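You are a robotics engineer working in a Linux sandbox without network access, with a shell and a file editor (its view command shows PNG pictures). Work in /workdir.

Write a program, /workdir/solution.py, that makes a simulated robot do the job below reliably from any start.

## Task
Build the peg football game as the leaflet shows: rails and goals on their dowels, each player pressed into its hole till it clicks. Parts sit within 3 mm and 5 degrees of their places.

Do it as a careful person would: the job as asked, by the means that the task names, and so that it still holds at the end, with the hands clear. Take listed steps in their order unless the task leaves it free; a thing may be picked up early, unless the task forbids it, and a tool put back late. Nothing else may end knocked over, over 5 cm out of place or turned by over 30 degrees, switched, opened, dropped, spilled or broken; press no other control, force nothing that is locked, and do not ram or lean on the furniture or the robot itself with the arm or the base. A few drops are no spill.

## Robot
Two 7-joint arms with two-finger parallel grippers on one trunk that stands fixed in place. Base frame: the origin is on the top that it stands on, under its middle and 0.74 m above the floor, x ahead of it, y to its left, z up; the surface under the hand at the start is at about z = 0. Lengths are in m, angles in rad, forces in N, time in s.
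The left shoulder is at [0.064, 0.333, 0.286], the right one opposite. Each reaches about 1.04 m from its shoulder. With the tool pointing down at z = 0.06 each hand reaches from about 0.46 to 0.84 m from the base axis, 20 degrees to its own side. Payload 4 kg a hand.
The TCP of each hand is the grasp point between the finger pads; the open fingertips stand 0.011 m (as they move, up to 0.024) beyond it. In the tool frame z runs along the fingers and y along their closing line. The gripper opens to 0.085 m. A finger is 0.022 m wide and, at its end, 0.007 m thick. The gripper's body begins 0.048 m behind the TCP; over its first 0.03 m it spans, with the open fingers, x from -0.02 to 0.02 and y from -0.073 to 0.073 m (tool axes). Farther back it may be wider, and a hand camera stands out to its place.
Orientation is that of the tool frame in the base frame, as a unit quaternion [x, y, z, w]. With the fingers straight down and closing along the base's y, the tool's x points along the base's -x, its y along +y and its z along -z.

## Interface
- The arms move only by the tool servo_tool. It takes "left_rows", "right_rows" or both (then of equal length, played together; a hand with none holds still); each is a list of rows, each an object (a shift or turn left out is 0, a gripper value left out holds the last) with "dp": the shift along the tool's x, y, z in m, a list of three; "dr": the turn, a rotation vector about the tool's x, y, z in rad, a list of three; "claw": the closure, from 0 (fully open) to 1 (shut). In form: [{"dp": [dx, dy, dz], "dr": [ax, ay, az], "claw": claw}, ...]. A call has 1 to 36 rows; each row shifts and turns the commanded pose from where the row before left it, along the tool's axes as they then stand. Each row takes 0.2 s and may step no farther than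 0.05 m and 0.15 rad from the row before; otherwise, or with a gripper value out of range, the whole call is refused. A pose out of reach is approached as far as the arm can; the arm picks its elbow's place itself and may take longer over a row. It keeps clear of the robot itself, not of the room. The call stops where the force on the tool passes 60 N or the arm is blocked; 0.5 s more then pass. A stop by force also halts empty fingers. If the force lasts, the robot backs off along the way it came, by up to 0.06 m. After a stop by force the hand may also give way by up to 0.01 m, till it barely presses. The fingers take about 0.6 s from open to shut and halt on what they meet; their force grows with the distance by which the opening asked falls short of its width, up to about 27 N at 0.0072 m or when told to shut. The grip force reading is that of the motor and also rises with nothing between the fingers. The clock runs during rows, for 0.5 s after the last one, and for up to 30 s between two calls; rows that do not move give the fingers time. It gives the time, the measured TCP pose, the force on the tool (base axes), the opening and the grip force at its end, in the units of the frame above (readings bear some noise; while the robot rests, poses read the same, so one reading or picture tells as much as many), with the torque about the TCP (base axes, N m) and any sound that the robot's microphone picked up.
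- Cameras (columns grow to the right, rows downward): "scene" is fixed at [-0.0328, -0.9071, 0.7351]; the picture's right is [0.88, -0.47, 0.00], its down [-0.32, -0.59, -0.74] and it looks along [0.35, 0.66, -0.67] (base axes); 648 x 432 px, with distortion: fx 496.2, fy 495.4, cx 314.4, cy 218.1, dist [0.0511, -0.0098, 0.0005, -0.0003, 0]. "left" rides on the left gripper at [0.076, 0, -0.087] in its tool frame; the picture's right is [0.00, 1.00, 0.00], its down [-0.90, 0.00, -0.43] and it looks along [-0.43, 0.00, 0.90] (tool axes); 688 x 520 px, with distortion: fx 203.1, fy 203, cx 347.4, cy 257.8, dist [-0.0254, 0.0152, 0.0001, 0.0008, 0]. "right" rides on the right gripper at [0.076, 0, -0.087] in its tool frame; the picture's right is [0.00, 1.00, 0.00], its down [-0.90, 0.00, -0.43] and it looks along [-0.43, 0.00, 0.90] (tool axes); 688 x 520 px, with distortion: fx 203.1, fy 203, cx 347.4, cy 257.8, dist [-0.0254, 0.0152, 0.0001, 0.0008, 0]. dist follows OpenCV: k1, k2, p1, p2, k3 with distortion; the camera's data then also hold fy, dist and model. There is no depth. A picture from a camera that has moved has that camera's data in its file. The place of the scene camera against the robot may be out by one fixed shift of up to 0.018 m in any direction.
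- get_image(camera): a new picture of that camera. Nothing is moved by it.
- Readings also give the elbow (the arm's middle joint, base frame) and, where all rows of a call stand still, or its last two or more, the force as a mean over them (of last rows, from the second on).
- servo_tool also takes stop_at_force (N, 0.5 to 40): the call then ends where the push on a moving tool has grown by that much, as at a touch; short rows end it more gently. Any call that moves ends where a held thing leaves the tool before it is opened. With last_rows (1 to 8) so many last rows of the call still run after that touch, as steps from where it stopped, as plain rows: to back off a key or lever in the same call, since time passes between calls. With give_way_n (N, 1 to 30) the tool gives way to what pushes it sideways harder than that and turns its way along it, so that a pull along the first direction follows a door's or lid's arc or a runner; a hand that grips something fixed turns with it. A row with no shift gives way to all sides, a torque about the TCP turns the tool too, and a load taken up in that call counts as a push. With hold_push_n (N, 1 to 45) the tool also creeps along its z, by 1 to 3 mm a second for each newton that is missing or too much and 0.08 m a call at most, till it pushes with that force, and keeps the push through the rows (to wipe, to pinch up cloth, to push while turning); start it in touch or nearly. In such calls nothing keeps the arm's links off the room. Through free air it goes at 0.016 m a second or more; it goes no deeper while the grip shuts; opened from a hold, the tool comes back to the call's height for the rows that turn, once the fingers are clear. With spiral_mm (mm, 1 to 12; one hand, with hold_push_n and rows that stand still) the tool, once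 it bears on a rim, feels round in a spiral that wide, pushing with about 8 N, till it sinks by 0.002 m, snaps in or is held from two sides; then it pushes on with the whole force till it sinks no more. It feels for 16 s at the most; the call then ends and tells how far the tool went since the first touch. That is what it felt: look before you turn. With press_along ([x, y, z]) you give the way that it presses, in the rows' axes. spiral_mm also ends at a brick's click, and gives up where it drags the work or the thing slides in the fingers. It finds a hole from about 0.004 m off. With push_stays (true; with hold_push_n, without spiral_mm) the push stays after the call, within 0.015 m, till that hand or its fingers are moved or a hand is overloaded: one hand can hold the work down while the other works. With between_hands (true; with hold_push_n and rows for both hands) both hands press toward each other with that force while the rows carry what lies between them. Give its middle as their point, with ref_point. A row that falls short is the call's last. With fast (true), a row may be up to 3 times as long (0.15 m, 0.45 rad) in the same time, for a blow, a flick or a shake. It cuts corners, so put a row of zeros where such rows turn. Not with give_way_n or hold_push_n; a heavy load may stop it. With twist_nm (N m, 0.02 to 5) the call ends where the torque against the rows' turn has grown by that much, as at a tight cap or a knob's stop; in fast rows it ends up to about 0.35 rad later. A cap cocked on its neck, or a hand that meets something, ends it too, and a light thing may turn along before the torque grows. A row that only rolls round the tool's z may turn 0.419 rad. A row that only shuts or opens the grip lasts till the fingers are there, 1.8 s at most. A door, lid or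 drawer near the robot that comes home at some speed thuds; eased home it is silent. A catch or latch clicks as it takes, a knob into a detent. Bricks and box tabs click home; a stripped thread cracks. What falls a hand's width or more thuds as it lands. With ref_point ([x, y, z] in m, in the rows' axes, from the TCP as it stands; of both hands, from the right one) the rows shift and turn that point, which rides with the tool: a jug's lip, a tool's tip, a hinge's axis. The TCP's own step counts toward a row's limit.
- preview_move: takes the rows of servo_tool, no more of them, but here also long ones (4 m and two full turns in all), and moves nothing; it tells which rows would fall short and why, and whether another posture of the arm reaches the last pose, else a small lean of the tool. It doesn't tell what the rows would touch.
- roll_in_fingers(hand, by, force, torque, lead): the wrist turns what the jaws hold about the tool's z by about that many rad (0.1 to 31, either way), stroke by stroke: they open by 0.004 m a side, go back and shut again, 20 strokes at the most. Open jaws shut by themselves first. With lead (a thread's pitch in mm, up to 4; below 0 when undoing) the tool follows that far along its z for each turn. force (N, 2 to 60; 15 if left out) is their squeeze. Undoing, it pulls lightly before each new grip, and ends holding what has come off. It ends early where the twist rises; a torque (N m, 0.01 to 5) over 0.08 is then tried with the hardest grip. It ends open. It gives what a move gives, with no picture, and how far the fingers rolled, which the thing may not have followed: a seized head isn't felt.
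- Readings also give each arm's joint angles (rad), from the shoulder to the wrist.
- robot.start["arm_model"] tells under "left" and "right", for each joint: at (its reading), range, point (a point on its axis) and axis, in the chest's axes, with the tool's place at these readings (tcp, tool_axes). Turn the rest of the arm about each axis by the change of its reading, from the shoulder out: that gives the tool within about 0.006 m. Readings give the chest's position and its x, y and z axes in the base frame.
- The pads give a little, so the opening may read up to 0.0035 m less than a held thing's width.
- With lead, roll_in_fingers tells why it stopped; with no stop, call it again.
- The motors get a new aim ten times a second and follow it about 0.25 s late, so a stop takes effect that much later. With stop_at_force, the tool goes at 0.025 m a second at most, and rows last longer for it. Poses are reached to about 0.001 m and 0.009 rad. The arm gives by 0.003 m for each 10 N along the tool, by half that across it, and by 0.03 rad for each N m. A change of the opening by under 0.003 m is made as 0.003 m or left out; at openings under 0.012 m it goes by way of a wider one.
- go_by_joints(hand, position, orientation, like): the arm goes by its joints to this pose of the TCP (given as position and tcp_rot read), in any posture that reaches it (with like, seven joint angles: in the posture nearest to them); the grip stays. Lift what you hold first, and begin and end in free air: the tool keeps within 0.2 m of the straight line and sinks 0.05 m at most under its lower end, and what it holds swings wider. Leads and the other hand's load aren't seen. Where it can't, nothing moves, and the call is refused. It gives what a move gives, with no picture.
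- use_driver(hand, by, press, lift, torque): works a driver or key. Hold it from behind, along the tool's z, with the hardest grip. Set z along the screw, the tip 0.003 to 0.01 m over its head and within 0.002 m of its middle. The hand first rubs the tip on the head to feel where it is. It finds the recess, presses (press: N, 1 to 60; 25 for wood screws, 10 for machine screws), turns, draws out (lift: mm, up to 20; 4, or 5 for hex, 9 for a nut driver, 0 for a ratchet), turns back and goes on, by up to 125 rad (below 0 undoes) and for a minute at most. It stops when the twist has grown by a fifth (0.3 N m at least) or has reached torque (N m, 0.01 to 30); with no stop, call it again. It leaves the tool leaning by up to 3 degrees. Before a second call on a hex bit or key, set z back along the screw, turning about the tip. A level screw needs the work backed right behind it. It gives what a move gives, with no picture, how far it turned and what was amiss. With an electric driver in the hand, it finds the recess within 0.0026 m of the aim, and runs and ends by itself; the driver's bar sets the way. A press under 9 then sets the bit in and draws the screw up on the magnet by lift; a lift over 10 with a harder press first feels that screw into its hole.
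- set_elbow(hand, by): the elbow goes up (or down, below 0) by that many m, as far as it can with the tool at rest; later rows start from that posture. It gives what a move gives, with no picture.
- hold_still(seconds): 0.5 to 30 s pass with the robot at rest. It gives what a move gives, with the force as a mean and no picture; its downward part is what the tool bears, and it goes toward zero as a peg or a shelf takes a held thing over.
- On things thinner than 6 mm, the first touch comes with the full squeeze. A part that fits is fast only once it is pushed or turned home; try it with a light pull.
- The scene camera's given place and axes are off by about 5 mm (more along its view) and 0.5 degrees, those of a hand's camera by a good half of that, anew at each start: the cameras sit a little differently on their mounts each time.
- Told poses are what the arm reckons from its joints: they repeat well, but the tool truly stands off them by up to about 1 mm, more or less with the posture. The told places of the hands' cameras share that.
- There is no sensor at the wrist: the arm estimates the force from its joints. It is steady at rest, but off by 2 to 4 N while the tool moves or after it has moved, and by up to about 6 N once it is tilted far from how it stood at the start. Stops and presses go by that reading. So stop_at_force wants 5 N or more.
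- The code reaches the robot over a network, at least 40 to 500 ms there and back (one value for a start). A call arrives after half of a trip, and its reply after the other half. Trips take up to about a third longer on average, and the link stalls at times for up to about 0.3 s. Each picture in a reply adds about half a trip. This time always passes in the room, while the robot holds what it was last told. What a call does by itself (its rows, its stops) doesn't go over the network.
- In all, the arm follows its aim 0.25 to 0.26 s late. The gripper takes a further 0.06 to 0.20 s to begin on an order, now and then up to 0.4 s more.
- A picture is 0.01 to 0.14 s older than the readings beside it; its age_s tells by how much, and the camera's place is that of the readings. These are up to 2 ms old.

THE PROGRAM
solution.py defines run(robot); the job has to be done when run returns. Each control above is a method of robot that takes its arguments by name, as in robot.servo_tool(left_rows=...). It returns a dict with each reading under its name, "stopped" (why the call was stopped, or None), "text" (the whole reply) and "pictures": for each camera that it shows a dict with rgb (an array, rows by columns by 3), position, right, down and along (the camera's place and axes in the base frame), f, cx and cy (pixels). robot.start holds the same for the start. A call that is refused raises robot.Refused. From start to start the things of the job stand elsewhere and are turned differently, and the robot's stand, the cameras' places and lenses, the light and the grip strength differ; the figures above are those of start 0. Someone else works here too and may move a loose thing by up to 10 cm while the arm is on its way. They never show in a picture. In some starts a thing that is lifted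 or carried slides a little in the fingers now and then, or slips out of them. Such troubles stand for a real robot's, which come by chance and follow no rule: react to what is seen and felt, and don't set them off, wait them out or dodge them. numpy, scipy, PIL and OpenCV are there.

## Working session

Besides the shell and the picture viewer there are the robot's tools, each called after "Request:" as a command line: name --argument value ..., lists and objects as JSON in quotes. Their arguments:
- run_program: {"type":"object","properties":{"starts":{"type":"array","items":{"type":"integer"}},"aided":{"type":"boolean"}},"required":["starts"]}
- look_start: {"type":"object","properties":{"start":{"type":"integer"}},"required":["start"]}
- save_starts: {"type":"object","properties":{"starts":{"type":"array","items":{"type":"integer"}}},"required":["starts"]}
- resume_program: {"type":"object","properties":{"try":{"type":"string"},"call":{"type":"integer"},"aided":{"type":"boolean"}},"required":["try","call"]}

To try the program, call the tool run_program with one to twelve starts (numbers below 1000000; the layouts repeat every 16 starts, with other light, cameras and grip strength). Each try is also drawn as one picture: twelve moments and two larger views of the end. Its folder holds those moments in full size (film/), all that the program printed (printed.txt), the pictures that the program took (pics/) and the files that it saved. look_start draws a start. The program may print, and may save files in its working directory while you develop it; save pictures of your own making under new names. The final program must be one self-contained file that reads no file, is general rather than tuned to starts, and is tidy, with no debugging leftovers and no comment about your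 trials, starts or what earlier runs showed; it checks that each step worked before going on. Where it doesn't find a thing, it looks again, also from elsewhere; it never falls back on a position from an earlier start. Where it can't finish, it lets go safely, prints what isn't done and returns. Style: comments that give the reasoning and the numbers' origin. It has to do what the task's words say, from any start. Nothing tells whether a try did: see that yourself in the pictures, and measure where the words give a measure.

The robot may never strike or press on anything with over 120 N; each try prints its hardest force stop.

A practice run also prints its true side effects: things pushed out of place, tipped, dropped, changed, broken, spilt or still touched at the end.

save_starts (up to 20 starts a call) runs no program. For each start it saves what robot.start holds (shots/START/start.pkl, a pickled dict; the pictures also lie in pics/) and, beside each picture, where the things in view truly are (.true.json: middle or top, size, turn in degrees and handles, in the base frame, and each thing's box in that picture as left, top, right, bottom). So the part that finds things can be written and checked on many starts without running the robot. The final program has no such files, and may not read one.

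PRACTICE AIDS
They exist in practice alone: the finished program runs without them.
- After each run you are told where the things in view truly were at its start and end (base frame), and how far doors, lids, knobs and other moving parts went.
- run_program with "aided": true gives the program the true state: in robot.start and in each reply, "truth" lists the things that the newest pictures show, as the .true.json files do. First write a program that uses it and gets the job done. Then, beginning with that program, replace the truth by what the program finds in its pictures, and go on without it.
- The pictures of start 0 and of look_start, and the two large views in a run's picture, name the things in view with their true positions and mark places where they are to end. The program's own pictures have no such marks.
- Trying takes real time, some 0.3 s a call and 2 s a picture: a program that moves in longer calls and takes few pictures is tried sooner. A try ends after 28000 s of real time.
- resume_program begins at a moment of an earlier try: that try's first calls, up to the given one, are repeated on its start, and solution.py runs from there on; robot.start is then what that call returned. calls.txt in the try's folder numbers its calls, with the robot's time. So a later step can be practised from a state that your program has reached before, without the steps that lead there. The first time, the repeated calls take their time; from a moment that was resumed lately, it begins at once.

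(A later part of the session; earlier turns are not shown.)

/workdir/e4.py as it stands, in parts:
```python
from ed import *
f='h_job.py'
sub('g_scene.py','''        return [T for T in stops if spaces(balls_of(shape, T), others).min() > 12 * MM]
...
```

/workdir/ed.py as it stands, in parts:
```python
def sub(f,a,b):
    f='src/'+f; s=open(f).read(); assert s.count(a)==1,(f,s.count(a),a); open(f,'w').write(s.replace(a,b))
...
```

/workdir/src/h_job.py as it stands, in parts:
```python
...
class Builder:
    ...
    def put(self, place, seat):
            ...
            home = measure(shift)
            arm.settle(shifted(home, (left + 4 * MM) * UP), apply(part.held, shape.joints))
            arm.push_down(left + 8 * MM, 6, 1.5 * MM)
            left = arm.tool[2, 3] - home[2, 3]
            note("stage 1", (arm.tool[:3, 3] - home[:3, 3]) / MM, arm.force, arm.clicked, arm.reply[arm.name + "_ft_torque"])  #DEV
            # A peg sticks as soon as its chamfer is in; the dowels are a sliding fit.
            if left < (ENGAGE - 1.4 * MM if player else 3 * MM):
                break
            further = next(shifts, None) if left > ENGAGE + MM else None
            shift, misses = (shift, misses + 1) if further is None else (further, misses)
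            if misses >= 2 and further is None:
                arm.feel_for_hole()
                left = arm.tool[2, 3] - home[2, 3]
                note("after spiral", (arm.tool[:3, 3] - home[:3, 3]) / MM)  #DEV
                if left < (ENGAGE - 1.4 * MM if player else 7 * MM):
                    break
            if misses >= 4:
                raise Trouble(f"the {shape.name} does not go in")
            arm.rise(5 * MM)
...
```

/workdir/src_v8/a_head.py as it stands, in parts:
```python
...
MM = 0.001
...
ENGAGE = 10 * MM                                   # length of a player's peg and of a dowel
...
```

```bash
cd /workdir && python3 - <<'E'
from ed import *
sub('h_job.py','''            further = next(shifts, None) if left > ENGAGE + MM else None
            shift, misses = (shift, misses + 1) if further is None else (further, misses)
''','''            # It stops 10 mm up on a dowel's top, and 15 mm up on an end rail's.
            further = next(shifts, None) if left > ENGAGE + 2.5 * MM else None
            shift, misses = (shift / 2, misses + 1) if further is None else (further, misses)
''')
E
cat src/c_shapes.py | sed -n 1,205p; cat src/z_dev.py; python3 build.py
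```

```text
# ------------------------------------------------------------------------------------------------
# Shapes: contour points and their directions, given the eye and "up" in the shape's own frame
# ------------------------------------------------------------------------------------------------
def segment(a, b, spacing):
    """Points along a straight edge; they keep off its ends, where other edges meet it."""
    a, b = np.array(a, float), np.array(b, float)
    n = max(2, int(norm(b - a) / spacing))
    return a + (b - a) * ((np.arange(n) + 1.0) / (n + 1))[:, None], np.tile(unit(b - a), (n, 1))


def arc(middle, radius, angles, e1=(1, 0, 0), e2=(0, 1, 0)):
    c, s = np.cos(angles)[:, None], np.sin(angles)[:, None]
    return np.asarray(middle) + radius * (c * e1 + s * e2), c * e2 - s * e1


def joined(pieces):
    return np.vstack([p[0] for p in pieces]), np.vstack([p[1] for p in pieces])


class Pitch:
    """The board's white lines."""
    reaches = (7 * MM, 3 * MM, 2 * MM)
    measure = staticmethod(find_lines)

    def __init__(self):
        (X, Y), pieces = PITCH_HALF, []
        for s in (-1, 1):
            for (x0, y0), (x1, y1) in (((-X, s * Y), (0, s * Y)), ((X, s * Y), (0, s * Y)),
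                                       ((s * X, -Y), (s * X, Y)), ((0, s * CIRCLE), (0, s * Y)),
                                       ((s * BOX_FRONT, -BOX_HALF), (s * BOX_FRONT, BOX_HALF)),
                                       ((s * BOX_FRONT, BOX_HALF), (s * X, BOX_HALF)),
                                       ((s * BOX_FRONT, -BOX_HALF), (s * X, -BOX_HALF))):
                pieces.append(segment((x0, y0, 0), (x1, y1, 0), 5 * MM))
        pieces.append(segment((0, -CIRCLE, 0), (0, CIRCLE, 0), 5 * MM))
        pieces.append(arc((0, 0, 0), CIRCLE, np.radians(np.r_[-75:76:10, 105:256:10])))
        self.points, self.along = joined(pieces)

    def contour(self, eye, up):
        return self.points, self.along


def rolled(degrees, z, yaw=0.0):
    """Poses of a part that is rolled about x, through the point z mm above its base."""
    return [pose(turn=(roll, 0, 0)) @ flat(0, 0, -z * MM, yaw) for roll in np.radians(degrees)]


class Player:
    """A turned figure. Its frame lies in the face that sits on the board; the peg is below.

    Every part has `joints` (the points that meet the board first), `tops` (where to press it),
    `turns` (that leave it the same), `boxes` (that it fills), `balls` (x, y, z, radius; they stand for it
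    as an obstacle) and a `lever` (about half its length). Sightings less than `apart` are of one part.

    A fallen part is found by its `marks`: strips that it shows from above, each with its size in
    mm, its colour and the ways the part may lie under it. A strip's ends may differ in height by
    `slope`. `patches` are points that show its colours, and `sure` is a share of the contour that
    fits on shadows, prints and other things stay under.
    """
    sort, apart, lever, slope, sure = "player", 20 * MM, 20 * MM, 0, 0.68
    reaches = (3.5, 2.5, 1.5)
    measure = staticmethod(find_edges)
    radius, shorts, shoulder, head, head_radius = np.array([7.5, 8, 20.7, 27.3, 5.6]) * MM
    height = head + head_radius

    def __init__(self, colour):
        self.name, self.colour = colour + " player", colour
        self.joints = np.array([[0, 0, -ENGAGE]])
        self.tops = np.array([[0, 0, self.height]])
        self.turns = np.radians(np.arange(0, 360, 15))
        self.boxes = np.array([((-r, -r, low), (r, r, high)) for r, low, high in ((4, -10, 0), (7.5, 0, 21), (5, 21, 33))]) * MM
        self.balls = np.array([[0, 0, -6, 4], [0, 0, 7, 7.5], [0, 0, 16, 7.5], [0, 0, 25.4, 7.5]]) * MM
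        self.marks = [((15, 8), "white", rolled([-90, 90, -60, 60], 4)), ((14, 14), colour, rolled([0], 20))]

    def patches(self, T):
        if tilt_of(T) < 0.6:
            return [(self.colour, np.outer([15, 18, 21], MM * UP))]
        return [(self.colour, np.outer([12, 15, 18], MM * UP)), ("white", np.outer([3, 5], MM * UP))]

    def right_way_up(self, T):
        """Of the poses that look alike, the one for which the grips are made: its x points down."""
        return T @ flat(0, 0, 0, np.arctan2(-T[2, 1], -T[2, 0]))

    def contour(self, eye, up):
        if np.hypot(eye[0], eye[1]) < 0.2 * eye[2]:
            return arc((0, 0, self.shoulder), self.radius, np.radians(np.arange(0, 360, 10)))
        facing = np.arctan2(eye[1], eye[0])
        front = facing + np.radians(np.arange(-60, 61, 12))
        pieces = [arc((0, 0, z), self.radius, front) for z in (0, self.shorts, self.shoulder)]
        for x, y, _ in arc((0, 0, 0), self.radius, facing + np.array([-1.5, 1.5]))[0]:
            pieces.append(segment((x, y, 0), (x, y, self.shoulder), 2.2 * MM))
        sight = unit(eye - self.head * UP)
        side = unit(np.cross(sight, UP + 1e-6))
        pieces.append(arc(self.head * UP, self.head_radius, np.radians(np.arange(0, 181, 12)),
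                          side, np.cross(side, sight)))
        return joined(pieces)


class Blocks:
    """A part made of boxes, with two upright holes for dowels. Its frame lies in its underside."""
    reaches = (4, 2.5, 1.5)
    measure = staticmethod(find_edges)
    hole_radius = 3.35 * MM

    def __init__(self, boxes, holes, spacing):
        self.boxes = np.array(boxes, float) * MM
        self.holes = np.array(holes, float) * MM
        self.joints = self.holes * (1, 1, 0)
        self.size = self.boxes[0, 1] - self.boxes[0, 0]
        self.height, self.lever = self.size[2], norm(self.joints[0])
        self.balls = np.array([(*middle, 4 * MM) for box in self.boxes for middle in itertools.product(
            *[np.linspace(lo + 4 * MM, hi - 4 * MM, int((hi - lo) / 0.012) + 1) for lo, hi in box.T])])
        pieces, faces = [], []
        for middles, side in ((self.holes, UP), (self.joints, -UP)):
            pieces += [arc(middle, self.hole_radius, np.radians(np.arange(0, 360, 30))) for middle in middles]
            faces += [side, side]
        for box in self.boxes:
            for face in itertools.product((-1, 0, 1), repeat=3):
                if face.count(0) == 1:
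                    ends = np.where(face, np.where(np.array(face) > 0, box[1], box[0]), box)
                    pieces.append(segment(*ends, min(spacing, norm(ends[1] - ends[0]) / 5)))
                    faces.append(face)
        self.points, self.along = joined(pieces)
        self.faces = np.repeat(faces, [len(points) for points, _ in pieces], 0)

    def contour(self, eye, up):
        # The edges of a face that lies on the ground drown in the contact shadow.
        seen = (self.faces * up).min(1) > -0.9
        seen &= ~behind_boxes(eye, self.points, self.boxes + np.array([[0.3], [-0.3]]) * MM)
        return self.points[seen], self.along[seen]


class Goal(Blocks):
    name, sort, colour, turns = "goal", "goal", "white", [0]
    apart, slope, sure = 20 * MM, 8 * MM, 0.72

    def __init__(self):
        super().__init__([((-11, -32, 0), (11, 32, 40)), ((-8, 31, 0), (8, 46, 8)), ((-8, -46, 0), (8, -31, 8))],
                         [(0, -39, 8), (0, 39, 8)], 3 * MM)
        self.tops = self.height * UP[None]
        self.marks = [((60, width), "white", rolled(range(0, 360, 20), 20, np.pi / 2)) for width in (24, 42)]

    def patches(self, T):
        return [("white", np.array(list(itertools.product((-7, 7), (-29, 29), (6, 34)))) * MM)]

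    def right_way_up(self, T):
        return T


class HeldGoal(Goal):
    """A goal in the air, known to have its mouth toward -x: its lower edges show, and so does the frame
    of the mouth, 4 mm thick. Without that, a fit may take the crossbar's lower edge for the roof's."""

    def contour(self, eye, up):
        x = np.sign(eye[0])
        edges = [((8 * x, 32 * y, 0), (8 * x, 46 * y, 0)) for y in (-1, 1)]
        if x > 0:
            edges += [((11, -32, 0), (11, 32, 0))]
        else:
            edges += [((-11, -28, 36), (-11, 28, 36))]
            edges += [((-11, 28 * y, 0), end) for y in (-1, 1) for end in ((-11, 28 * y, 36), (-11, 32 * y, 0))]
        return joined([super().contour(eye, up)] + [segment(*np.array(edge) * MM, 3 * MM) for edge in edges])


class Rail(Blocks):
    sort, colour, turns = "rail", "wood", [0, np.pi]
    apart, slope, sure = 13 * MM, 60 * MM, 0.8

    def __init__(self, name, end, hole):
        super().__init__([((-end, -7, 0), (end, 7, 20))], [(-hole, 0, 20), (hole, 0, 20)], 6 * MM)
        self.name = name
        # A fingertip's edge would catch in a hole and lever the rail off, so the whole tip keeps clear of it.
        self.tops = self.holes - (FINGER_HALF + 5 * MM) * unit(self.joints)
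        self.marks = [((2 * end - 20, width), "brown", rolled(range(0, 180, 20), 10)) for width in (14, 20)]

    def patches(self, T):
        return [("brown", np.array([(x * self.size[0], 0, 10 * MM) for x in np.linspace(-0.47, 0.47, 12)]))]

    def right_way_up(self, T):
        """Its holes go right through, so top and underside look alike."""
        return T @ pose(self.height * UP, (np.pi, 0, 0)) if T[2, 2] < 0 else T


def balls_of(shape, T):
    return np.column_stack([apply(T, shape.balls[:, :3]), shape.balls[:, 3]])


def rim_balls(floor, half):
    """A tray's rim, 4 mm thick, as a row of balls along its top."""
    ends = [np.append((half - 2 * MM) * signs, TRAY_RIM - TRAY_FLOOR - 2.5 * MM) for signs in ((1, 1), (1, -1), (-1, -1), (-1, 1))]
    points = apply(floor, joined([segment(ends[i - 1], ends[i], 6 * MM) for i in range(4)])[0])
    return np.column_stack([points, np.full(len(points), 2.5 * MM)])


def spaces(a, b):
    """How far each of one set of balls is from the nearest of another."""
    return (norm(a[:, None, :3] - b[:, :3]) - a[:, None, 3] - b[:, 3]).min(1, initial=1.0)


PITCH, HELD_GOAL = Pitch(), HeldGoal()
SHAPES = {shape.name: shape for shape in (Player("red"), Player("blue"), Goal(),
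                                          Rail("end rail", 110, 75), Rail("side rail", 150.5, 110))}




import pickle, time
np.set_printoptions(suppress=True, precision=2, linewidth=200)
CLOCK = [0, 0.0, 0]
trace = []
SNAPS = []
np.set_printoptions(legacy='1.25')


import io, builtins
NOTES = io.StringIO()


def note(*a):
    builtins.print(f"[{CLOCK[0]} {CLOCK[1]:.0f}s p{CLOCK[2]}]", *a, file=NOTES)


def print(*a):
    note("##", *a); builtins.print(f"[{CLOCK[0]}]", str(a[0])[:170])


class Log:
    def __init__(s, robot):
        s._r = robot; s.start = robot.start; s.Refused = robot.Refused; s.items = [('start', {}, s._strip(robot.start))]

    def _strip(s, r):
        r = dict(r); r['pictures'] = {c: {k: v for k, v in p.items() if k != 'rgb'} for c, p in r.get('pictures', {}).items()}
        return r

    def __getattr__(s, n):
        f = getattr(s._r, n)

        def g(**k):
            r = f(**k); s.items.append((n, k, s._strip(r))); CLOCK[0] += 1; CLOCK[1] = r.get('time_s', CLOCK[1]); CLOCK[2] += n == 'get_image'
            if r.get('heard') and r['heard'] != 'snap': note('HEARD', r['heard'])
            return r
        return g

    def save(s):
        pickle.dump(s.items, open('log.pkl', 'wb'))
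        pickle.dump(SNAPS, open('snaps.pkl', 'wb'))
        open('notes.txt', 'w').write(NOTES.getvalue())


DROPS = __DROPS__


def hook(b):
    if not DROPS: return
    rng = np.random.default_rng(int(abs(b.robot.start['pictures']['scene']['f']) * 1000) % 100000)
    P = b.scene.places; todo = [P[int(rng.choice(c))] for c in DROPS]; put = b.put

    def dropping(place, seat):
        if place not in todo: return put(place, seat)
        todo.remove(place); arm, part = b.arm, b.load
        end = shifted(b.scene.board @ seat @ inv(part.held), 0.02 * UP)
        way = arm.route(arm.aim, end, arm.roll)[0]; u = rng.random(); wide = min(FULL_GAP, part.grip.width + 0.02)
        if u < 0.15: way = [arm.raised(arm.aim, rng.uniform(0.07, 0.125))]
        elif u < 0.9: way = way[:max(2, int(len(way) * rng.uniform(0.1, 0.95)))]
        else: way = way[:-1] + [shifted(end, rng.uniform(0, 0.06) * UP)]
        if len(way) > 3 and u < 0.9:
            arm.go(way[:-3]); rows = rows_between(arm.aim, way[-3:]); rows[1]['claw'] = float(1 - wide / FULL_GAP)
            arm.read(b.robot.servo_tool(**{arm.name + '_rows': rows})); arm.aim = way[-1]
        else:
            arm.go(way); arm.set_gap(wide)
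        arm.go([arm.raised(arm.aim, 0.125)]); arm.set_gap(0)
        raise Trouble("PRACTICE DROP")

    def build():
        for step in b.scene.steps:
            for place in step:
                for _ in range(ATTEMPTS):
                    if not place.done: b.attempt(place.name, b.fill, place)
        return False
    b.put, b.build = dropping, build


def snapshot(sc, views, shapes):
    SNAPS.append(dict(p=CLOCK[2], n=len(views), call=CLOCK[0], shapes=[s.name for s in shapes], board=sc.board, filled=[p.filled for p in sc.places],
                      loose=[(p.shape.name, p.T, p.stray, p.faced) for p in sc.loose], homes=[(s.name, T) for s, T in sc.homes], trays=dict(sc.trays), tried=list(sc.tried)))


NUDGES = __NUDGES__


def nudging(b):
    if not NUDGES: return
    rng = np.random.default_rng(1 + int(abs(b.robot.start['pictures']['scene']['f']) * 1000) % 100000)
    sc = b.scene; todo = [sc.places[i] for i in NUDGES]; carry = b.carry

    def moved_first(place):
        if place in todo and sc.parts(place.shape):
            todo.remove(place); part = sc.parts(place.shape)[rng.integers(len(sc.parts(place.shape)))]; old = part.T; trays = dict(sc.trays); shape = part.shape
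            sc.note_trays(list(b.overviews(part.middle))); room = sc.room(part); sc.trays = trays; found = []

            def space(T):
                B = balls_of(shape, T)
                if room.ground(B[:, :3], 4 * MM).max() > 6 * MM or room.ground(B[:, :3], 0).min() < 2 * MM: return -1
                return (beyond_boxes(apply(inv(T), room.balls[:, :3]), shape.boxes) - room.balls[:, 3]).min()
            for _ in range(60):
                yaw = rng.uniform(-np.pi, np.pi) if shape.sort == 'goal' else yaw_of(old) + np.pi / 2 * rng.choice([-1, 1]) + rng.uniform(-1, 1) * (0.8 if shape.name == 'end rail' else 0.04)
                d = flat(0, 0, 0, yaw)[:3, 0]; k = 0
                while k < 110 and space(shifted(old, k * MM * d)) > 0: k += 1
                k -= rng.uniform(1, 11)
                if 20 < k < 100:
                    top = apply(old, shape.height * UP); h = yaw_of(old)
                    for arm, turn, lean in itertools.product(b.arms, (0, np.pi), PUSH_LEANS[:1] if shape.sort == 'goal' else PUSH_LEANS):
                        push = Push(part, flat(*top, h + turn) @ pose((-np.sign(lean) * FINGER_HALF, 0, 0)), lean, yaw, 0, True)
                        found.append((pose_costs(arm, room, np.array([old, shifted(old, k * MM * d)]) @ push.tool, 0).max(), arm, push, k * MM * d))
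                    if min(f[0] for f in found) < 20: break
            if found and min(f[0] for f in found) < 20:
                _, arm, part.grip, move = min(found, key=lambda f: f[0]); b.calibrate(arm); n = len(b.losses)
                try: b.shove(part, Way(0, shifted(old, move)))
                except Trouble as t: print("PRACTICE NUDGE", shape.name, move / MM, t)
                del b.losses[n:]; b.sought = None; part.T = old
                if part not in sc.loose: sc.loose.append(part)
        return carry(place)
    b.carry = moved_first
2371 lines
```

Request:
run_program --starts '[120,121,122,123,124,125,126,127,128,129,130,131]'

```text
start 120: the program ran to its end; ended at 790 s after 615 calls; force stops 0; side effects: none; picture: runs/029_start120/film.png
truly, at the start (base frame, m): football board middle [0.297, -0.198, 0.016], turned -85.0 degrees; long side rail middle [0.324, 0.179, 0.014], turned 1.0 degrees; short end rail middle [0.326, 0.082, 0.014], turned 1.0 degrees; goal middle [0.377, -0.51, 0.024], turned 0.0 degrees; long side rail middle [0.325, 0.131, 0.014], turned 1.0 degrees; short end rail middle [0.327, 0.03, 0.014], turned 1.0 degrees; goal middle [0.437, -0.51, 0.024], turned 0.0 degrees; red player middle [0.315, -0.588, 0.026], turned -90.0 degrees; red player middle [0.26, -0.588, 0.026], turned -90.0 degrees; red player middle [0.205, -0.536, 0.026], turned -90.0 degrees; red player middle [0.315, -0.536, 0.026], turned -90.0 degrees; red player middle [0.205, -0.432, 0.026], turned -90.0 degrees; red player middle [0.205, -0.484, 0.026], turned -90.0 degrees; blue player middle [0.26, -0.432, 0.026], turned -90.0 degrees; blue player middle [0.26, -0.536, 0.026], turned -90.0 degrees; blue player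 middle [0.315, -0.484, 0.026], turned -90.0 degrees
truly, at the end (base frame, m): football board middle [0.297, -0.198, 0.016], turned -85.0 degrees; long side rail middle [0.399, -0.189, 0.031], turned 95.0 degrees; short end rail middle [0.31, -0.356, 0.031], turned 5.0 degrees; goal middle [0.284, -0.061, 0.041], turned 95.0 degrees; long side rail middle [0.194, -0.208, 0.031], turned 95.0 degrees; short end rail middle [0.283, -0.041, 0.031], turned 5.0 degrees; goal middle [0.309, -0.335, 0.041], turned -85.0 degrees; red player middle [0.287, -0.094, 0.033], turned 6.0 degrees; red player middle [0.293, -0.153, 0.033], turned -11.0 degrees; red player middle [0.346, -0.128, 0.033], turned -11.0 degrees; red player middle [0.357, -0.258, 0.033], turned -39.0 degrees; red player middle [0.244, -0.223, 0.033], turned -11.0 degrees; blue player middle [0.241, -0.183, 0.034], turned -9.0 degrees; blue player middle [0.248, -0.268, 0.033], turned -41.0 degrees; blue player middle [0.301, -0.243, 0.033], turned -38.0 degrees; blue player middle [0.35, -0.173, 0.033], turned 5.0 degrees
[615] The game is built.

start 121: the program ran to its end; ended at 956 s after 706 calls; force stops 0; side effects: none; picture: runs/029_start121/film.png
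truly, at the start (base frame, m): football board middle [0.282, -0.153, 0.016], turned 172.0 degrees; long side rail middle [0.33, 0.182, 0.014], turned 0.0 degrees; short end rail middle [0.372, 0.085, 0.014], turned -1.0 degrees; goal middle [0.377, -0.51, 0.024], turned 0.0 degrees; long side rail middle [0.33, 0.134, 0.014], turned 0.0 degrees; short end rail middle [0.33, 0.033, 0.014], turned 0.0 degrees; goal middle [0.437, -0.51, 0.024], turned 0.0 degrees; red player middle [0.315, -0.588, 0.026], turned -90.0 degrees; red player middle [0.26, -0.588, 0.026], turned -90.0 degrees; red player middle [0.205, -0.536, 0.026], turned -90.0 degrees; red player middle [0.315, -0.536, 0.026], turned -90.0 degrees; red player middle [0.205, -0.432, 0.026], turned -90.0 degrees; red player middle [0.205, -0.484, 0.026], turned -90.0 degrees; blue player middle [0.26, -0.432, 0.026], turned -90.0 degrees; blue player middle [0.26, -0.536, 0.026], turned -90.0 degrees; blue player middle [0.315, -0.484, 0.026], turned -90.0 degrees
truly, at the end (base frame, m): football board middle [0.282, -0.153, 0.016], turned 172.0 degrees; long side rail middle [0.298, -0.051, 0.031], turned -8.0 degrees; short end rail middle [0.439, -0.176, 0.031], turned 82.0 degrees; goal middle [0.419, -0.173, 0.041], turned -9.0 degrees; long side rail middle [0.268, -0.255, 0.031], turned -8.0 degrees; short end rail middle [0.126, -0.13, 0.031], turned -98.0 degrees; goal middle [0.146, -0.133, 0.041], turned 172.0 degrees; red player middle [0.386, -0.168, 0.034], turned -24.0 degrees; red player middle [0.327, -0.159, 0.032], turned -9.0 degrees; red player middle [0.355, -0.108, 0.033], turned 6.0 degrees; red player middle [0.338, -0.217, 0.033], turned -24.0 degrees; red player middle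 [0.21, -0.197, 0.033], turned -23.0 degrees; red player middle [0.271, -0.095, 0.033], turned 6.0 degrees; blue player middle [0.254, -0.204, 0.033], turned -23.0 degrees; blue player middle [0.238, -0.146, 0.033], turned 6.0 degrees; blue player middle [0.226, -0.089, 0.033], turned -23.0 degrees
[219] the blue player at (105, 0) mm on the board: the right hand was stopped: stopped in row 22 (right hand): the held thing left the tool; the commanded pose is now the measu
[551] the end rail at (158, 0) mm on the board: the right hand was stopped: stopped in row 2 (right hand): the held thing left the tool; the commanded pose is now the measured 
[706] The game is built.

start 122: the program ran to its end; ended at 960 s after 740 calls; force stops 0; side effects: none; picture: runs/029_start122/film.png
truly, at the start (base frame, m): football board middle [0.256, 0.038, 0.016], turned -2.0 degrees; long side rail middle [0.305, 0.47, 0.014], turned -4.0 degrees; short end rail middle [0.298, 0.373, 0.014], turned -4.0 degrees; goal middle [0.377, -0.21, 0.024], turned 0.0 degrees; long side rail middle [0.301, 0.422, 0.014], turned -4.0 degrees; short end rail middle [0.294, 0.321, 0.014], turned -4.0 degrees; goal middle [0.437, -0.21, 0.024], turned 0.0 degrees; red player middle [0.315, -0.288, 0.026], turned -90.0 degrees; red player middle [0.26, -0.288, 0.026], turned -90.0 degrees; red player middle [0.205, -0.236, 0.026], turned -90.0 degrees; red player middle [0.315, -0.236, 0.026], turned -90.0 degrees; red player middle [0.205, -0.132, 0.026], turned -90.0 degrees; red player middle [0.205, -0.184, 0.026], turned -90.0 degrees; blue player middle [0.26, -0.132, 0.026], turned -90.0 degrees; blue player middle [0.26, -0.236, 0.026], turned -90.0 degrees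; blue player middle [0.315, -0.184, 0.026], turned -90.0 degrees
truly, at the end (base frame, m): football board middle [0.258, 0.04, 0.016], turned -2.0 degrees; long side rail middle [0.253, -0.063, 0.031], turned -3.0 degrees; short end rail middle [0.416, 0.033, 0.031], turned -93.0 degrees; goal middle [0.12, 0.046, 0.041], turned 178.0 degrees; long side rail middle [0.262, 0.142, 0.031], turned -2.0 degrees; short end rail middle [0.1, 0.046, 0.031], turned -92.0 degrees; goal middle [0.395, 0.034, 0.041], turned -2.0 degrees; red player middle [0.213, 0.042, 0.034], turned -122.0 degrees; red player middle [0.275, -0.016, 0.033], turned -78.0 degrees; red player middle [0.325, 0.092, 0.033], turned -63.0 degrees; red player middle [0.153, 0.044, 0.033], turned -33.0 degrees; red player middle [0.195, 0.098, 0.033], turned -76.0 degrees; red player middle [0.19, -0.012, 0.033], turned -78.0 degrees; blue player middle [0.303, 0.038, 0.034], turned -78.0 degrees; blue player middle [0.24, 0.096, 0.034], turned -78.0 degrees; blue player middle [0.363, 0.035, 0.032], turned -65.0 degrees
[104] the red player at (-45, 0) mm on the board: the right hand was stopped: stopped in row 11 (right hand): the held thing left the tool; the commanded pose is now the measur
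[376] the blue player at (20, 55) mm on the board: the right hand was stopped: stopped in row 1 (right hand): the held thing left the tool; the commanded pose is now the measur
[740] The game is built.

start 123: the program ran to its end; ended at 972 s after 649 calls; force stops 0; side effects: none; picture: runs/029_start123/film.png
truly, at the start (base frame, m): football board middle [0.261, 0.076, 0.016], turned -179.0 degrees; long side rail middle [0.296, 0.488, 0.014], turned 0.0 degrees; short end rail middle [0.296, 0.392, 0.014], turned 0.0 degrees; goal middle [0.377, -0.21, 0.024], turned 0.0 degrees; long side rail middle [0.296, 0.44, 0.014], turned 0.0 degrees; short end rail middle [0.296, 0.339, 0.014], turned 0.0 degrees; goal middle [0.437, -0.21, 0.024], turned 0.0 degrees; red player middle [0.315, -0.288, 0.026], turned -90.0 degrees; red player middle [0.26, -0.288, 0.026], turned -90.0 degrees; red player middle [0.205, -0.236, 0.026], turned -90.0 degrees; red player middle [0.315, -0.236, 0.026], turned -90.0 degrees; red player middle [0.205, -0.132, 0.026], turned -90.0 degrees; red player middle [0.205, -0.184, 0.026], turned -90.0 degrees; blue player middle [0.26, -0.132, 0.026], turned -90.0 degrees; blue player middle [0.26, -0.236, 0.026], turned -90.0 degrees; blue player middle [0.315, -0.184, 0.026], turned -90.0 degrees
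truly, at the end (base frame, m): football board middle [0.261, 0.076, 0.016], turned -179.0 degrees; long side rail middle [0.264, -0.027, 0.031], turned 1.0 degrees; short end rail middle [0.419, 0.08, 0.031], turned 91.0 degrees; goal middle [0.399, 0.08, 0.041], turned 1.0 degrees; long side rail middle [0.259, 0.179, 0.031], turned 1.0 degrees; short end rail middle [0.104, 0.072, 0.031], turned -89.0 degrees; goal middle [0.123, 0.073, 0.041], turned -178.0 degrees; red player middle [0.327, 0.023, 0.033], turned -58.0 degrees; red player middle [0.24, 0.131, 0.033], turned -43.0 degrees; red player middle [0.197, 0.02, 0.033], turned -58.0 degrees; red player middle [0.366, 0.079, 0.033], turned -58.0 degrees; red player middle [0.306, 0.077, 0.033], turned -88.0 degrees; red player middle [0.325, 0.133, 0.033], turned -72.0 degrees; blue player middle [0.216, 0.075, 0.033], turned -73.0 degrees; blue player middle [0.282, 0.022, 0.034], turned -74.0 degrees; blue player middle [0.156, 0.074, 0.034], turned -44.0 degrees
[357] the goal at (-137.5, 0) mm on the board: the goal next to it is not where it was
[369] the goal at (-137.5, 0) mm on the board: the goal faces the other way
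[375] the goal at (-137.5, 0) mm on the board: the goal faces the other way
[418] the goal at (137.5, 0) mm on the board: the board is not where it was
[443] the goal at (137.5, 0) mm on the board: the board is not where it was
[462] the goal at (137.5, 0) mm on the board: the goal had to be pushed to where it can be gripped
[649] The game is built.

start 124: the program ran to its end; ended at 949 s after 681 calls; force stops 0; side effects: none; picture: runs/029_start124/film.png
truly, at the start (base frame, m): football board middle [0.333, -0.191, 0.016], turned -85.0 degrees; long side rail middle [0.33, 0.182, 0.014], turned 0.0 degrees; short end rail middle [0.33, 0.085, 0.014], turned 0.0 degrees; goal middle [0.377, -0.51, 0.024], turned 0.0 degrees; long side rail middle [0.33, 0.134, 0.014], turned 0.0 degrees; short end rail middle [0.33, 0.033, 0.014], turned 0.0 degrees; goal middle [0.437, -0.51, 0.024], turned 0.0 degrees; red player middle [0.315, -0.588, 0.026], turned -90.0 degrees; red player middle [0.26, -0.588, 0.026], turned -90.0 degrees; red player middle [0.205, -0.536, 0.026], turned -90.0 degrees; red player middle [0.315, -0.536, 0.026], turned -90.0 degrees; red player middle [0.205, -0.432, 0.026], turned -90.0 degrees; red player middle [0.205, -0.484, 0.026], turned -90.0 degrees; blue player middle [0.26, -0.432, 0.026], turned -90.0 degrees; blue player middle [0.26, -0.536, 0.026], turned -90.0 degrees; blue player middle [0.315, -0.484, 0.026], turned -90.0 degrees
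truly, at the end (base frame, m): football board middle [0.333, -0.191, 0.016], turned -85.0 degrees; long side rail middle [0.436, -0.183, 0.031], turned 95.0 degrees; short end rail middle [0.345, -0.349, 0.031], turned 5.0 degrees; goal middle [0.322, -0.054, 0.041], turned 95.0 degrees; long side rail middle [0.23, -0.2, 0.031], turned 95.0 degrees; short end rail middle [0.32, -0.034, 0.031], turned 5.0 degrees; goal middle [0.343, -0.329, 0.041], turned -85.0 degrees; red player middle [0.324, -0.087, 0.033], turned 4.0 degrees; red player middle [0.329, -0.146, 0.033], turned -11.0 degrees; red player middle [0.273, -0.131, 0.033], turned 17.0 degrees; red player middle [0.382, -0.122, 0.033], turned -10.0 degrees; red player middle [0.393, -0.252, 0.033], turned 5.0 degrees; red player middle [0.279, -0.216, 0.032], turned -11.0 degrees; blue player middle [0.276, -0.176, 0.033], turned -7.0 degrees; blue player middle [0.283, -0.26, 0.034], turned -40.0 degrees; blue player middle [0.341, -0.296, 0.033], turned -54.0 degrees
[332] the blue player at (20, 55) mm on the board: it does not sit on its place
[681] The game is built.

start 125: the program ran to its end; ended at 739 s after 672 calls; force stops 0; side effects: none; picture: runs/029_start125/film.png
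truly, at the start (base frame, m): football board middle [0.287, -0.194, 0.016], turned -92.0 degrees; long side rail middle [0.33, 0.182, 0.014], turned 0.0 degrees; short end rail middle [0.33, 0.085, 0.014], turned 0.0 degrees; goal middle [0.377, -0.502, 0.024], turned 1.0 degrees; long side rail middle [0.33, 0.134, 0.014], turned 0.0 degrees; short end rail middle [0.33, 0.033, 0.014], turned 0.0 degrees; goal middle [0.437, -0.501, 0.024], turned 1.0 degrees; red player middle [0.317, -0.581, 0.026], turned -89.0 degrees; red player middle [0.262, -0.583, 0.026], turned -89.0 degrees; red player middle [0.205, -0.532, 0.026], turned -89.0 degrees; red player middle [0.315, -0.529, 0.026], turned -89.0 degrees; red player middle [0.203, -0.428, 0.026], turned -89.0 degrees; red player middle [0.204, -0.48, 0.026], turned -89.0 degrees; blue player middle [0.258, -0.427, 0.026], turned -89.0 degrees; blue player middle [0.26, -0.531, 0.026], turned -89.0 degrees; blue player middle [0.314, -0.477, 0.026], turned -89.0 degrees
truly, at the end (base frame, m): football board middle [0.287, -0.194, 0.016], turned -92.0 degrees; long side rail middle [0.39, -0.196, 0.031], turned 88.0 degrees; short end rail middle [0.282, -0.351, 0.031], turned -1.0 degrees; goal middle [0.291, -0.056, 0.041], turned 88.0 degrees; long side rail middle [0.184, -0.191, 0.031], turned 88.0 degrees; short end rail middle [0.292, -0.036, 0.031], turned -1.0 degrees; goal middle [0.283, -0.331, 0.041], turned -92.0 degrees; red player middle [0.29, -0.089, 0.032], turned 3.0 degrees; red player middle [0.344, -0.13, 0.033], turned 7.0 degrees; red player middle [0.234, -0.127, 0.032], turned 11.0 degrees; red player middle [0.288, -0.149, 0.033], turned 6.0 degrees; red player middle [0.34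, -0.26, 0.033], turned -45.0 degrees; red player middle [0.231, -0.212, 0.033], turned -15.0 degrees; blue player middle [0.233, -0.172, 0.033], turned -14.0 degrees; blue player middle [0.285, -0.239, 0.033], turned -15.0 degrees; blue player middle [0.284, -0.299, 0.033], turned -45.0 degrees
[672] The game is built.

start 126: the program ran to its end; ended at 866 s after 677 calls; force stops 0; side effects: none; picture: runs/029_start126/film.png
truly, at the start (base frame, m): football board middle [0.313, -0.191, 0.016], turned -89.0 degrees; long side rail middle [0.326, 0.179, 0.014], turned 0.0 degrees; short end rail middle [0.326, 0.082, 0.014], turned 0.0 degrees; goal middle [0.377, -0.51, 0.024], turned 0.0 degrees; long side rail middle [0.326, 0.131, 0.014], turned 0.0 degrees; short end rail middle [0.325, 0.03, 0.014], turned 0.0 degrees; goal middle [0.437, -0.51, 0.024], turned 0.0 degrees; red player middle [0.315, -0.588, 0.026], turned -90.0 degrees; red player middle [0.26, -0.588, 0.026], turned -90.0 degrees; red player middle [0.205, -0.536, 0.026], turned -90.0 degrees; red player middle [0.315, -0.536, 0.026], turned -90.0 degrees; red player middle [0.205, -0.432, 0.026], turned -90.0 degrees; red player middle [0.205, -0.484, 0.026], turned -90.0 degrees; blue player middle [0.26, -0.432, 0.026], turned -90.0 degrees; blue player middle [0.26, -0.536, 0.026], turned -90.0 degrees; blue player middle [0.315, -0.484, 0.026], turned -90.0 degrees
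truly, at the end (base frame, m): football board middle [0.313, -0.191, 0.016], turned -89.0 degrees; long side rail middle [0.416, -0.189, 0.031], turned 91.0 degrees; short end rail middle [0.315, -0.349, 0.031], turned 1.0 degrees; goal middle [0.31, -0.053, 0.041], turned 91.0 degrees; long side rail middle [0.21, -0.192, 0.031], turned 91.0 degrees; short end rail middle [0.31, -0.033, 0.031], turned 1.0 degrees; goal middle [0.315, -0.329, 0.041], turned -89.0 degrees; red player middle [0.311, -0.086, 0.033], turned 2.0 degrees; red player middle [0.312, -0.146, 0.033], turned -14.0 degrees; red player middle [0.257, -0.127, 0.033], turned 16.0 degrees; red player middle [0.367, -0.125, 0.032], turned -14.0 degrees; red player middle [0.369, -0.255, 0.033], turned -43.0 degrees; red player middle [0.258, -0.212, 0.033], turned -4.0 degrees; blue player middle [0.258, -0.172, 0.033], turned -14.0 degrees; blue player middle [0.259, -0.257, 0.034], turned -44.0 degrees; blue player middle [0.314, -0.236, 0.033], turned -43.0 degrees
[433] the goal at (137.5, 0) mm on the board: the goal is not where it was
[546] the side rail at (0, -103) mm on the board: the side rail moved
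[561] the side rail at (0, -103) mm on the board: the side rail moved
[677] The game is built.

start 127: the program ran to its end; ended at 859 s after 573 calls; force stops 0; side effects: none; picture: runs/029_start127/film.png
truly, at the start (base frame, m): football board middle [0.288, -0.208, 0.016], turned -83.0 degrees; long side rail middle [0.318, 0.18, 0.014], turned 0.0 degrees; short end rail middle [0.318, 0.084, 0.014], turned 0.0 degrees; goal middle [0.377, -0.51, 0.024], turned 0.0 degrees; long side rail middle [0.318, 0.132, 0.014], turned 0.0 degrees; short end rail middle [0.318, 0.031, 0.014], turned 0.0 degrees; goal middle [0.437, -0.51, 0.024], turned 0.0 degrees; red player middle [0.315, -0.588, 0.026], turned -90.0 degrees; red player middle [0.26, -0.588, 0.026], turned -90.0 degrees; red player middle [0.205, -0.536, 0.026], turned -90.0 degrees; red player middle [0.315, -0.536, 0.026], turned -90.0 degrees; red player middle [0.205, -0.432, 0.026], turned -90.0 degrees; red player middle [0.205, -0.484, 0.026], turned -90.0 degrees; blue player middle [0.26, -0.432, 0.026], turned -90.0 degrees; blue player middle [0.26, -0.536, 0.026], turned -90.0 degrees; blue player middle [0.315, -0.484, 0.026], turned -90.0 degrees
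truly, at the end (base frame, m): football board middle [0.288, -0.208, 0.016], turned -83.0 degrees; long side rail middle [0.39, -0.195, 0.031], turned 97.0 degrees; short end rail middle [0.308, -0.364, 0.031], turned 7.0 degrees; goal middle [0.271, -0.071, 0.041], turned 97.0 degrees; long side rail middle [0.187, -0.221, 0.031], turned 97.0 degrees; short end rail middle [0.269, -0.051, 0.031], turned 7.0 degrees; goal middle [0.305, -0.345, 0.041], turned -83.0 degrees; red player middle [0.275, -0.104, 0.033], turned 6.0 degrees; red player middle [0.283, -0.163, 0.033], turned -8.0 degrees; red player middle [0.226, -0.15, 0.033], turned 22.0 degrees; red player middle [0.335, -0.137, 0.033], turned -8.0 degrees; red player middle [0.351, -0.266, 0.033], turned -53.0 degrees; red player middle [0.236, -0.234, 0.034], turned -24.0 degrees; blue player middle [0.232, -0.195, 0.033], turned -7.0 degrees; blue player middle [0.242, -0.279, 0.034], turned -39.0 degrees; blue player middle [0.294, -0.252, 0.033], turned -35.0 degrees
[573] The game is built.

start 128: the program ran to its end; ended at 809 s after 637 calls; force stops 0; side effects: none; picture: runs/029_start128/film.png
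truly, at the start (base frame, m): football board middle [0.323, -0.206, 0.016], turned 98.0 degrees; long side rail middle [0.33, 0.182, 0.014], turned 0.0 degrees; short end rail middle [0.33, 0.085, 0.014], turned 0.0 degrees; goal middle [0.377, -0.51, 0.024], turned 0.0 degrees; long side rail middle [0.33, 0.134, 0.014], turned 0.0 degrees; short end rail middle [0.33, 0.033, 0.014], turned 0.0 degrees; goal middle [0.437, -0.51, 0.024], turned 0.0 degrees; red player middle [0.315, -0.588, 0.026], turned -90.0 degrees; red player middle [0.26, -0.588, 0.026], turned -90.0 degrees; red player middle [0.205, -0.536, 0.026], turned -90.0 degrees; red player middle [0.315, -0.536, 0.026], turned -90.0 degrees; red player middle [0.205, -0.432, 0.026], turned -90.0 degrees; red player middle [0.205, -0.484, 0.026], turned -90.0 degrees; blue player middle [0.26, -0.432, 0.026], turned -90.0 degrees; blue player middle [0.26, -0.536, 0.026], turned -90.0 degrees; blue player middle [0.315, -0.484, 0.026], turned -90.0 degrees
truly, at the end (base frame, m): football board middle [0.323, -0.206, 0.016], turned 98.0 degrees; long side rail middle [0.221, -0.221, 0.031], turned 98.0 degrees; short end rail middle [0.301, -0.049, 0.031], turned 8.0 degrees; goal middle [0.343, -0.342, 0.041], turned -82.0 degrees; long side rail middle [0.425, -0.191, 0.031], turned 98.0 degrees; short end rail middle [0.345, -0.362, 0.031], turned 9.0 degrees; goal middle [0.303, -0.069, 0.041], turned 98.0 degrees; red player middle [0.338, -0.31, 0.033], turned -36.0 degrees; red player middle [0.387, -0.262, 0.033], turned -37.0 degrees; red player middle [0.278, -0.278, 0.033], turned -23.0 degrees; red player middle [0.33, -0.25, 0.033], turned -20.0 degrees; red player middle [0.259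, -0.149, 0.033], turned -21.0 degrees; red player middle [0.375, -0.178, 0.032], turned -22.0 degrees; blue player middle [0.381, -0.217, 0.033], turned -6.0 degrees; blue player middle [0.317, -0.161, 0.033], turned -6.0 degrees; blue player middle [0.308, -0.102, 0.033], turned -21.0 degrees
[637] The game is built.

start 129: the program ran to its end; ended at 772 s after 617 calls; force stops 0; side effects: none; picture: runs/029_start129/film.png
truly, at the start (base frame, m): football board middle [0.316, -0.202, 0.016], turned -97.0 degrees; long side rail middle [0.33, 0.182, 0.014], turned 0.0 degrees; short end rail middle [0.33, 0.085, 0.014], turned 0.0 degrees; goal middle [0.377, -0.51, 0.024], turned 0.0 degrees; long side rail middle [0.33, 0.134, 0.014], turned 0.0 degrees; short end rail middle [0.33, 0.033, 0.014], turned 0.0 degrees; goal middle [0.437, -0.51, 0.024], turned 0.0 degrees; red player middle [0.315, -0.588, 0.026], turned -90.0 degrees; red player middle [0.26, -0.588, 0.026], turned -90.0 degrees; red player middle [0.205, -0.536, 0.026], turned -90.0 degrees; red player middle [0.315, -0.536, 0.026], turned -90.0 degrees; red player middle [0.205, -0.432, 0.026], turned -90.0 degrees; red player middle [0.205, -0.484, 0.026], turned -90.0 degrees; blue player middle [0.26, -0.432, 0.026], turned -90.0 degrees; blue player middle [0.26, -0.536, 0.026], turned -90.0 degrees; blue player middle [0.315, -0.484, 0.026], turned -90.0 degrees
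truly, at the end (base frame, m): football board middle [0.313, -0.203, 0.016], turned -96.0 degrees; long side rail middle [0.415, -0.213, 0.031], turned 84.0 degrees; short end rail middle [0.297, -0.36, 0.031], turned -6.0 degrees; goal middle [0.328, -0.066, 0.041], turned 84.0 degrees; long side rail middle [0.21, -0.192, 0.031], turned 84.0 degrees; short end rail middle [0.33, -0.046, 0.031], turned -6.0 degrees; goal middle [0.298, -0.34, 0.041], turned -96.0 degrees; red player middle [0.324, -0.099, 0.033], turned -7.0 degrees; red player middle [0.317, -0.158, 0.032], turned -6.0 degrees; red player middle [0.265, -0.133, 0.033], turned 9.0 degrees; red player middle [0.374, -0.144, 0.033], turned -21.0 degrees; red player middle [0.361, -0.273, 0.033], turned -51.0 degrees; red player middle [0.256, -0.217, 0.033], turned -21.0 degrees; blue player middle [0.26, -0.177, 0.033], turned -20.0 degrees; blue player middle [0.251, -0.262, 0.033], turned -50.0 degrees; blue player middle [0.308, -0.248, 0.033], turned -36.0 degrees
[493] the side rail at (0, -103) mm on the board: the side rail moved
[508] the side rail at (0, -103) mm on the board: the side rail moved
[617] The game is built.

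start 130: the program ran to its end; ended at 801 s after 640 calls; force stops 0; side effects: none; picture: runs/029_start130/film.png
truly, at the start (base frame, m): football board middle [0.304, -0.194, 0.016], turned -89.0 degrees; long side rail middle [0.312, 0.176, 0.014], turned -2.0 degrees; short end rail middle [0.309, 0.08, 0.014], turned -2.0 degrees; goal middle [0.375, -0.513, 0.024], turned -1.0 degrees; long side rail middle [0.31, 0.128, 0.014], turned -2.0 degrees; short end rail middle [0.307, 0.027, 0.014], turned -2.0 degrees; goal middle [0.435, -0.513, 0.024], turned -1.0 degrees; red player middle [0.311, -0.59, 0.026], turned -91.0 degrees; red player middle [0.256, -0.589, 0.026], turned -91.0 degrees; red player middle [0.202, -0.537, 0.026], turned -91.0 degrees; red player middle [0.312, -0.538, 0.026], turned -91.0 degrees; red player middle [0.203, -0.433, 0.026], turned -91.0 degrees; red player middle [0.203, -0.485, 0.026], turned -91.0 degrees; blue player middle [0.258, -0.433, 0.026], turned -91.0 degrees; blue player middle [0.257, -0.537, 0.026], turned -91.0 degrees; blue player middle [0.313, -0.486, 0.026], turned -91.0 degrees
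truly, at the end (base frame, m): football board middle [0.304, -0.194, 0.016], turned -89.0 degrees; long side rail middle [0.407, -0.193, 0.031], turned 90.0 degrees; short end rail middle [0.305, -0.352, 0.031], turned 1.0 degrees; goal middle [0.302, -0.057, 0.041], turned 91.0 degrees; long side rail middle [0.201, -0.196, 0.031], turned 91.0 degrees; short end rail middle [0.301, -0.036, 0.031], turned 1.0 degrees; goal middle [0.305, -0.332, 0.041], turned -89.0 degrees; red player middle [0.303, -0.089, 0.033], turned -1.0 degrees; red player middle [0.303, -0.149, 0.033], turned -1.0 degrees; red player middle [0.248, -0.13, 0.033], turned 15.0 degrees; red player middle [0.358, -0.129, 0.033], turned -15.0 degrees; red player middle [0.36, -0.259, 0.033], turned -59.0 degrees; red player middle [0.249, -0.215, 0.033], turned 154.0 degrees; blue player middle [0.248, -0.175, 0.033], turned -14.0 degrees; blue player middle [0.305, -0.299, 0.033], turned -45.0 degrees; blue player middle [0.304, -0.239, 0.033], turned -44.0 degrees
[160] the red player at (20, -55) mm on the board: the right hand was stopped: stopped in row 12 (right hand): the held thing left the tool; the commanded pose is now the measu
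[640] The game is built.

start 131: the program ran to its end; ended at 853 s after 561 calls; force stops 0; side effects: none; picture: runs/029_start131/film.png
truly, at the start (base frame, m): football board middle [0.283, -0.214, 0.016], turned -87.0 degrees; long side rail middle [0.31, 0.174, 0.014], turned 3.0 degrees; short end rail middle [0.295, 0.058, 0.014], turned 2.0 degrees; goal middle [0.377, -0.51, 0.024], turned 0.0 degrees; long side rail middle [0.312, 0.126, 0.014], turned 3.0 degrees; short end rail middle [0.317, 0.025, 0.014], turned 3.0 degrees; goal middle [0.437, -0.51, 0.024], turned 0.0 degrees; red player middle [0.315, -0.588, 0.026], turned -90.0 degrees; red player middle [0.26, -0.588, 0.026], turned -90.0 degrees; red player middle [0.205, -0.536, 0.026], turned -90.0 degrees; red player middle [0.315, -0.536, 0.026], turned -90.0 degrees; red player middle [0.205, -0.432, 0.026], turned -90.0 degrees; red player middle [0.205, -0.484, 0.026], turned -90.0 degrees; blue player middle [0.26, -0.432, 0.026], turned -90.0 degrees; blue player middle [0.26, -0.536, 0.026], turned -90.0 degrees; blue player middle [0.315, -0.484, 0.026], turned -90.0 degrees
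truly, at the end (base frame, m): football board middle [0.283, -0.214, 0.016], turned -87.0 degrees; long side rail middle [0.386, -0.209, 0.031], turned 93.0 degrees; short end rail middle [0.275, -0.056, 0.031], turned -177.0 degrees; goal middle [0.275, -0.076, 0.041], turned 93.0 degrees; long side rail middle [0.18, -0.219, 0.031], turned 93.0 degrees; short end rail middle [0.291, -0.372, 0.031], turned 3.0 degrees; goal middle [0.29, -0.352, 0.041], turned -87.0 degrees; red player middle [0.278, -0.109, 0.033], turned 3.0 degrees; red player middle [0.281, -0.169, 0.034], turned -14.0 degrees; red player middle [0.225, -0.152, 0.033], turned 17.0 degrees; red player middle [0.335, -0.146, 0.033], turned -12.0 degrees; red player middle [0.342, -0.276, 0.033], turned -42.0 degrees; red player middle [0.229, -0.237, 0.034], turned -12.0 degrees; blue player middle [0.227, -0.197, 0.033], turned -12.0 degrees; blue player middle [0.286, -0.259, 0.033], turned -42.0 degrees; blue player middle [0.337, -0.191, 0.033], turned 3.0 degrees
[353] the goal at (-137.5, 0) mm on the board: the goal is not where it was
[561] The game is built.
```

```bash
cd /workdir && ls runs/029_start120 runs/029_start120/film | head -40; for d in runs/029_*; do cp -r $d keep/ ; done; du -sh keep; df -h . | tail -1; ls keep | tail -14; cat truth.py | head -40
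```

```text
runs/029_start120:
calls.txt
film
film.png
log.pkl
notes.txt
pics
printed.txt
snaps.pkl
solution.py

runs/029_start120/film:
00_0s.png
01_48s.png
02_71s.png
03_113s.png
04_144s.png
05_204s.png
06_253s.png
07_351s.png
08_434s.png
09_601s.png
10_707s.png
11_790s.png
7.4G	keep
/dev/vda        252G   21G   61G  26% /
025_start118
025_start119
029_start120
029_start121
029_start122
029_start123
029_start124
029_start125
029_start126
029_start127
029_start128
029_start129
029_start130
029_start131
import json,pickle
def things(i):
    out={}
    for c in ['scene','left','right']:
        for t in json.load(open(f'shots/{i}/pics/000_{c}.true.json'))['things']:
            out[(t['name'],tuple(t['centre']))]=t
    return list(out.values())
if __name__=='__main__':
  for i in range(16):
    T=things(i); d=pickle.load(open(f'shots/{i}/start.pkl','rb'))
    print(i,'L',d['left_position'],d['left_tcp_rot'],'R',d['right_position'],d['right_tcp_rot'],'chest',d['chest position'],'scene',d['pictures']['scene']['position'])
    for t in T:
        if 'player' not in t['name']: print('   ',t['name'],t['centre'],t['size'],t['yaw'],t['foot_top_z'])
    P=[t for t in T if 'player' in t['name']]
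    print('    players',len(P),sum('red' in t['name'] for t in P),sorted({t['centre'][0] for t in P}),sorted({t['centre'][1] for t in P}),{t['yaw'] for t in P},{tuple(t['size']) for t in P},{tuple(t['foot_top_z']) for t in P})
```

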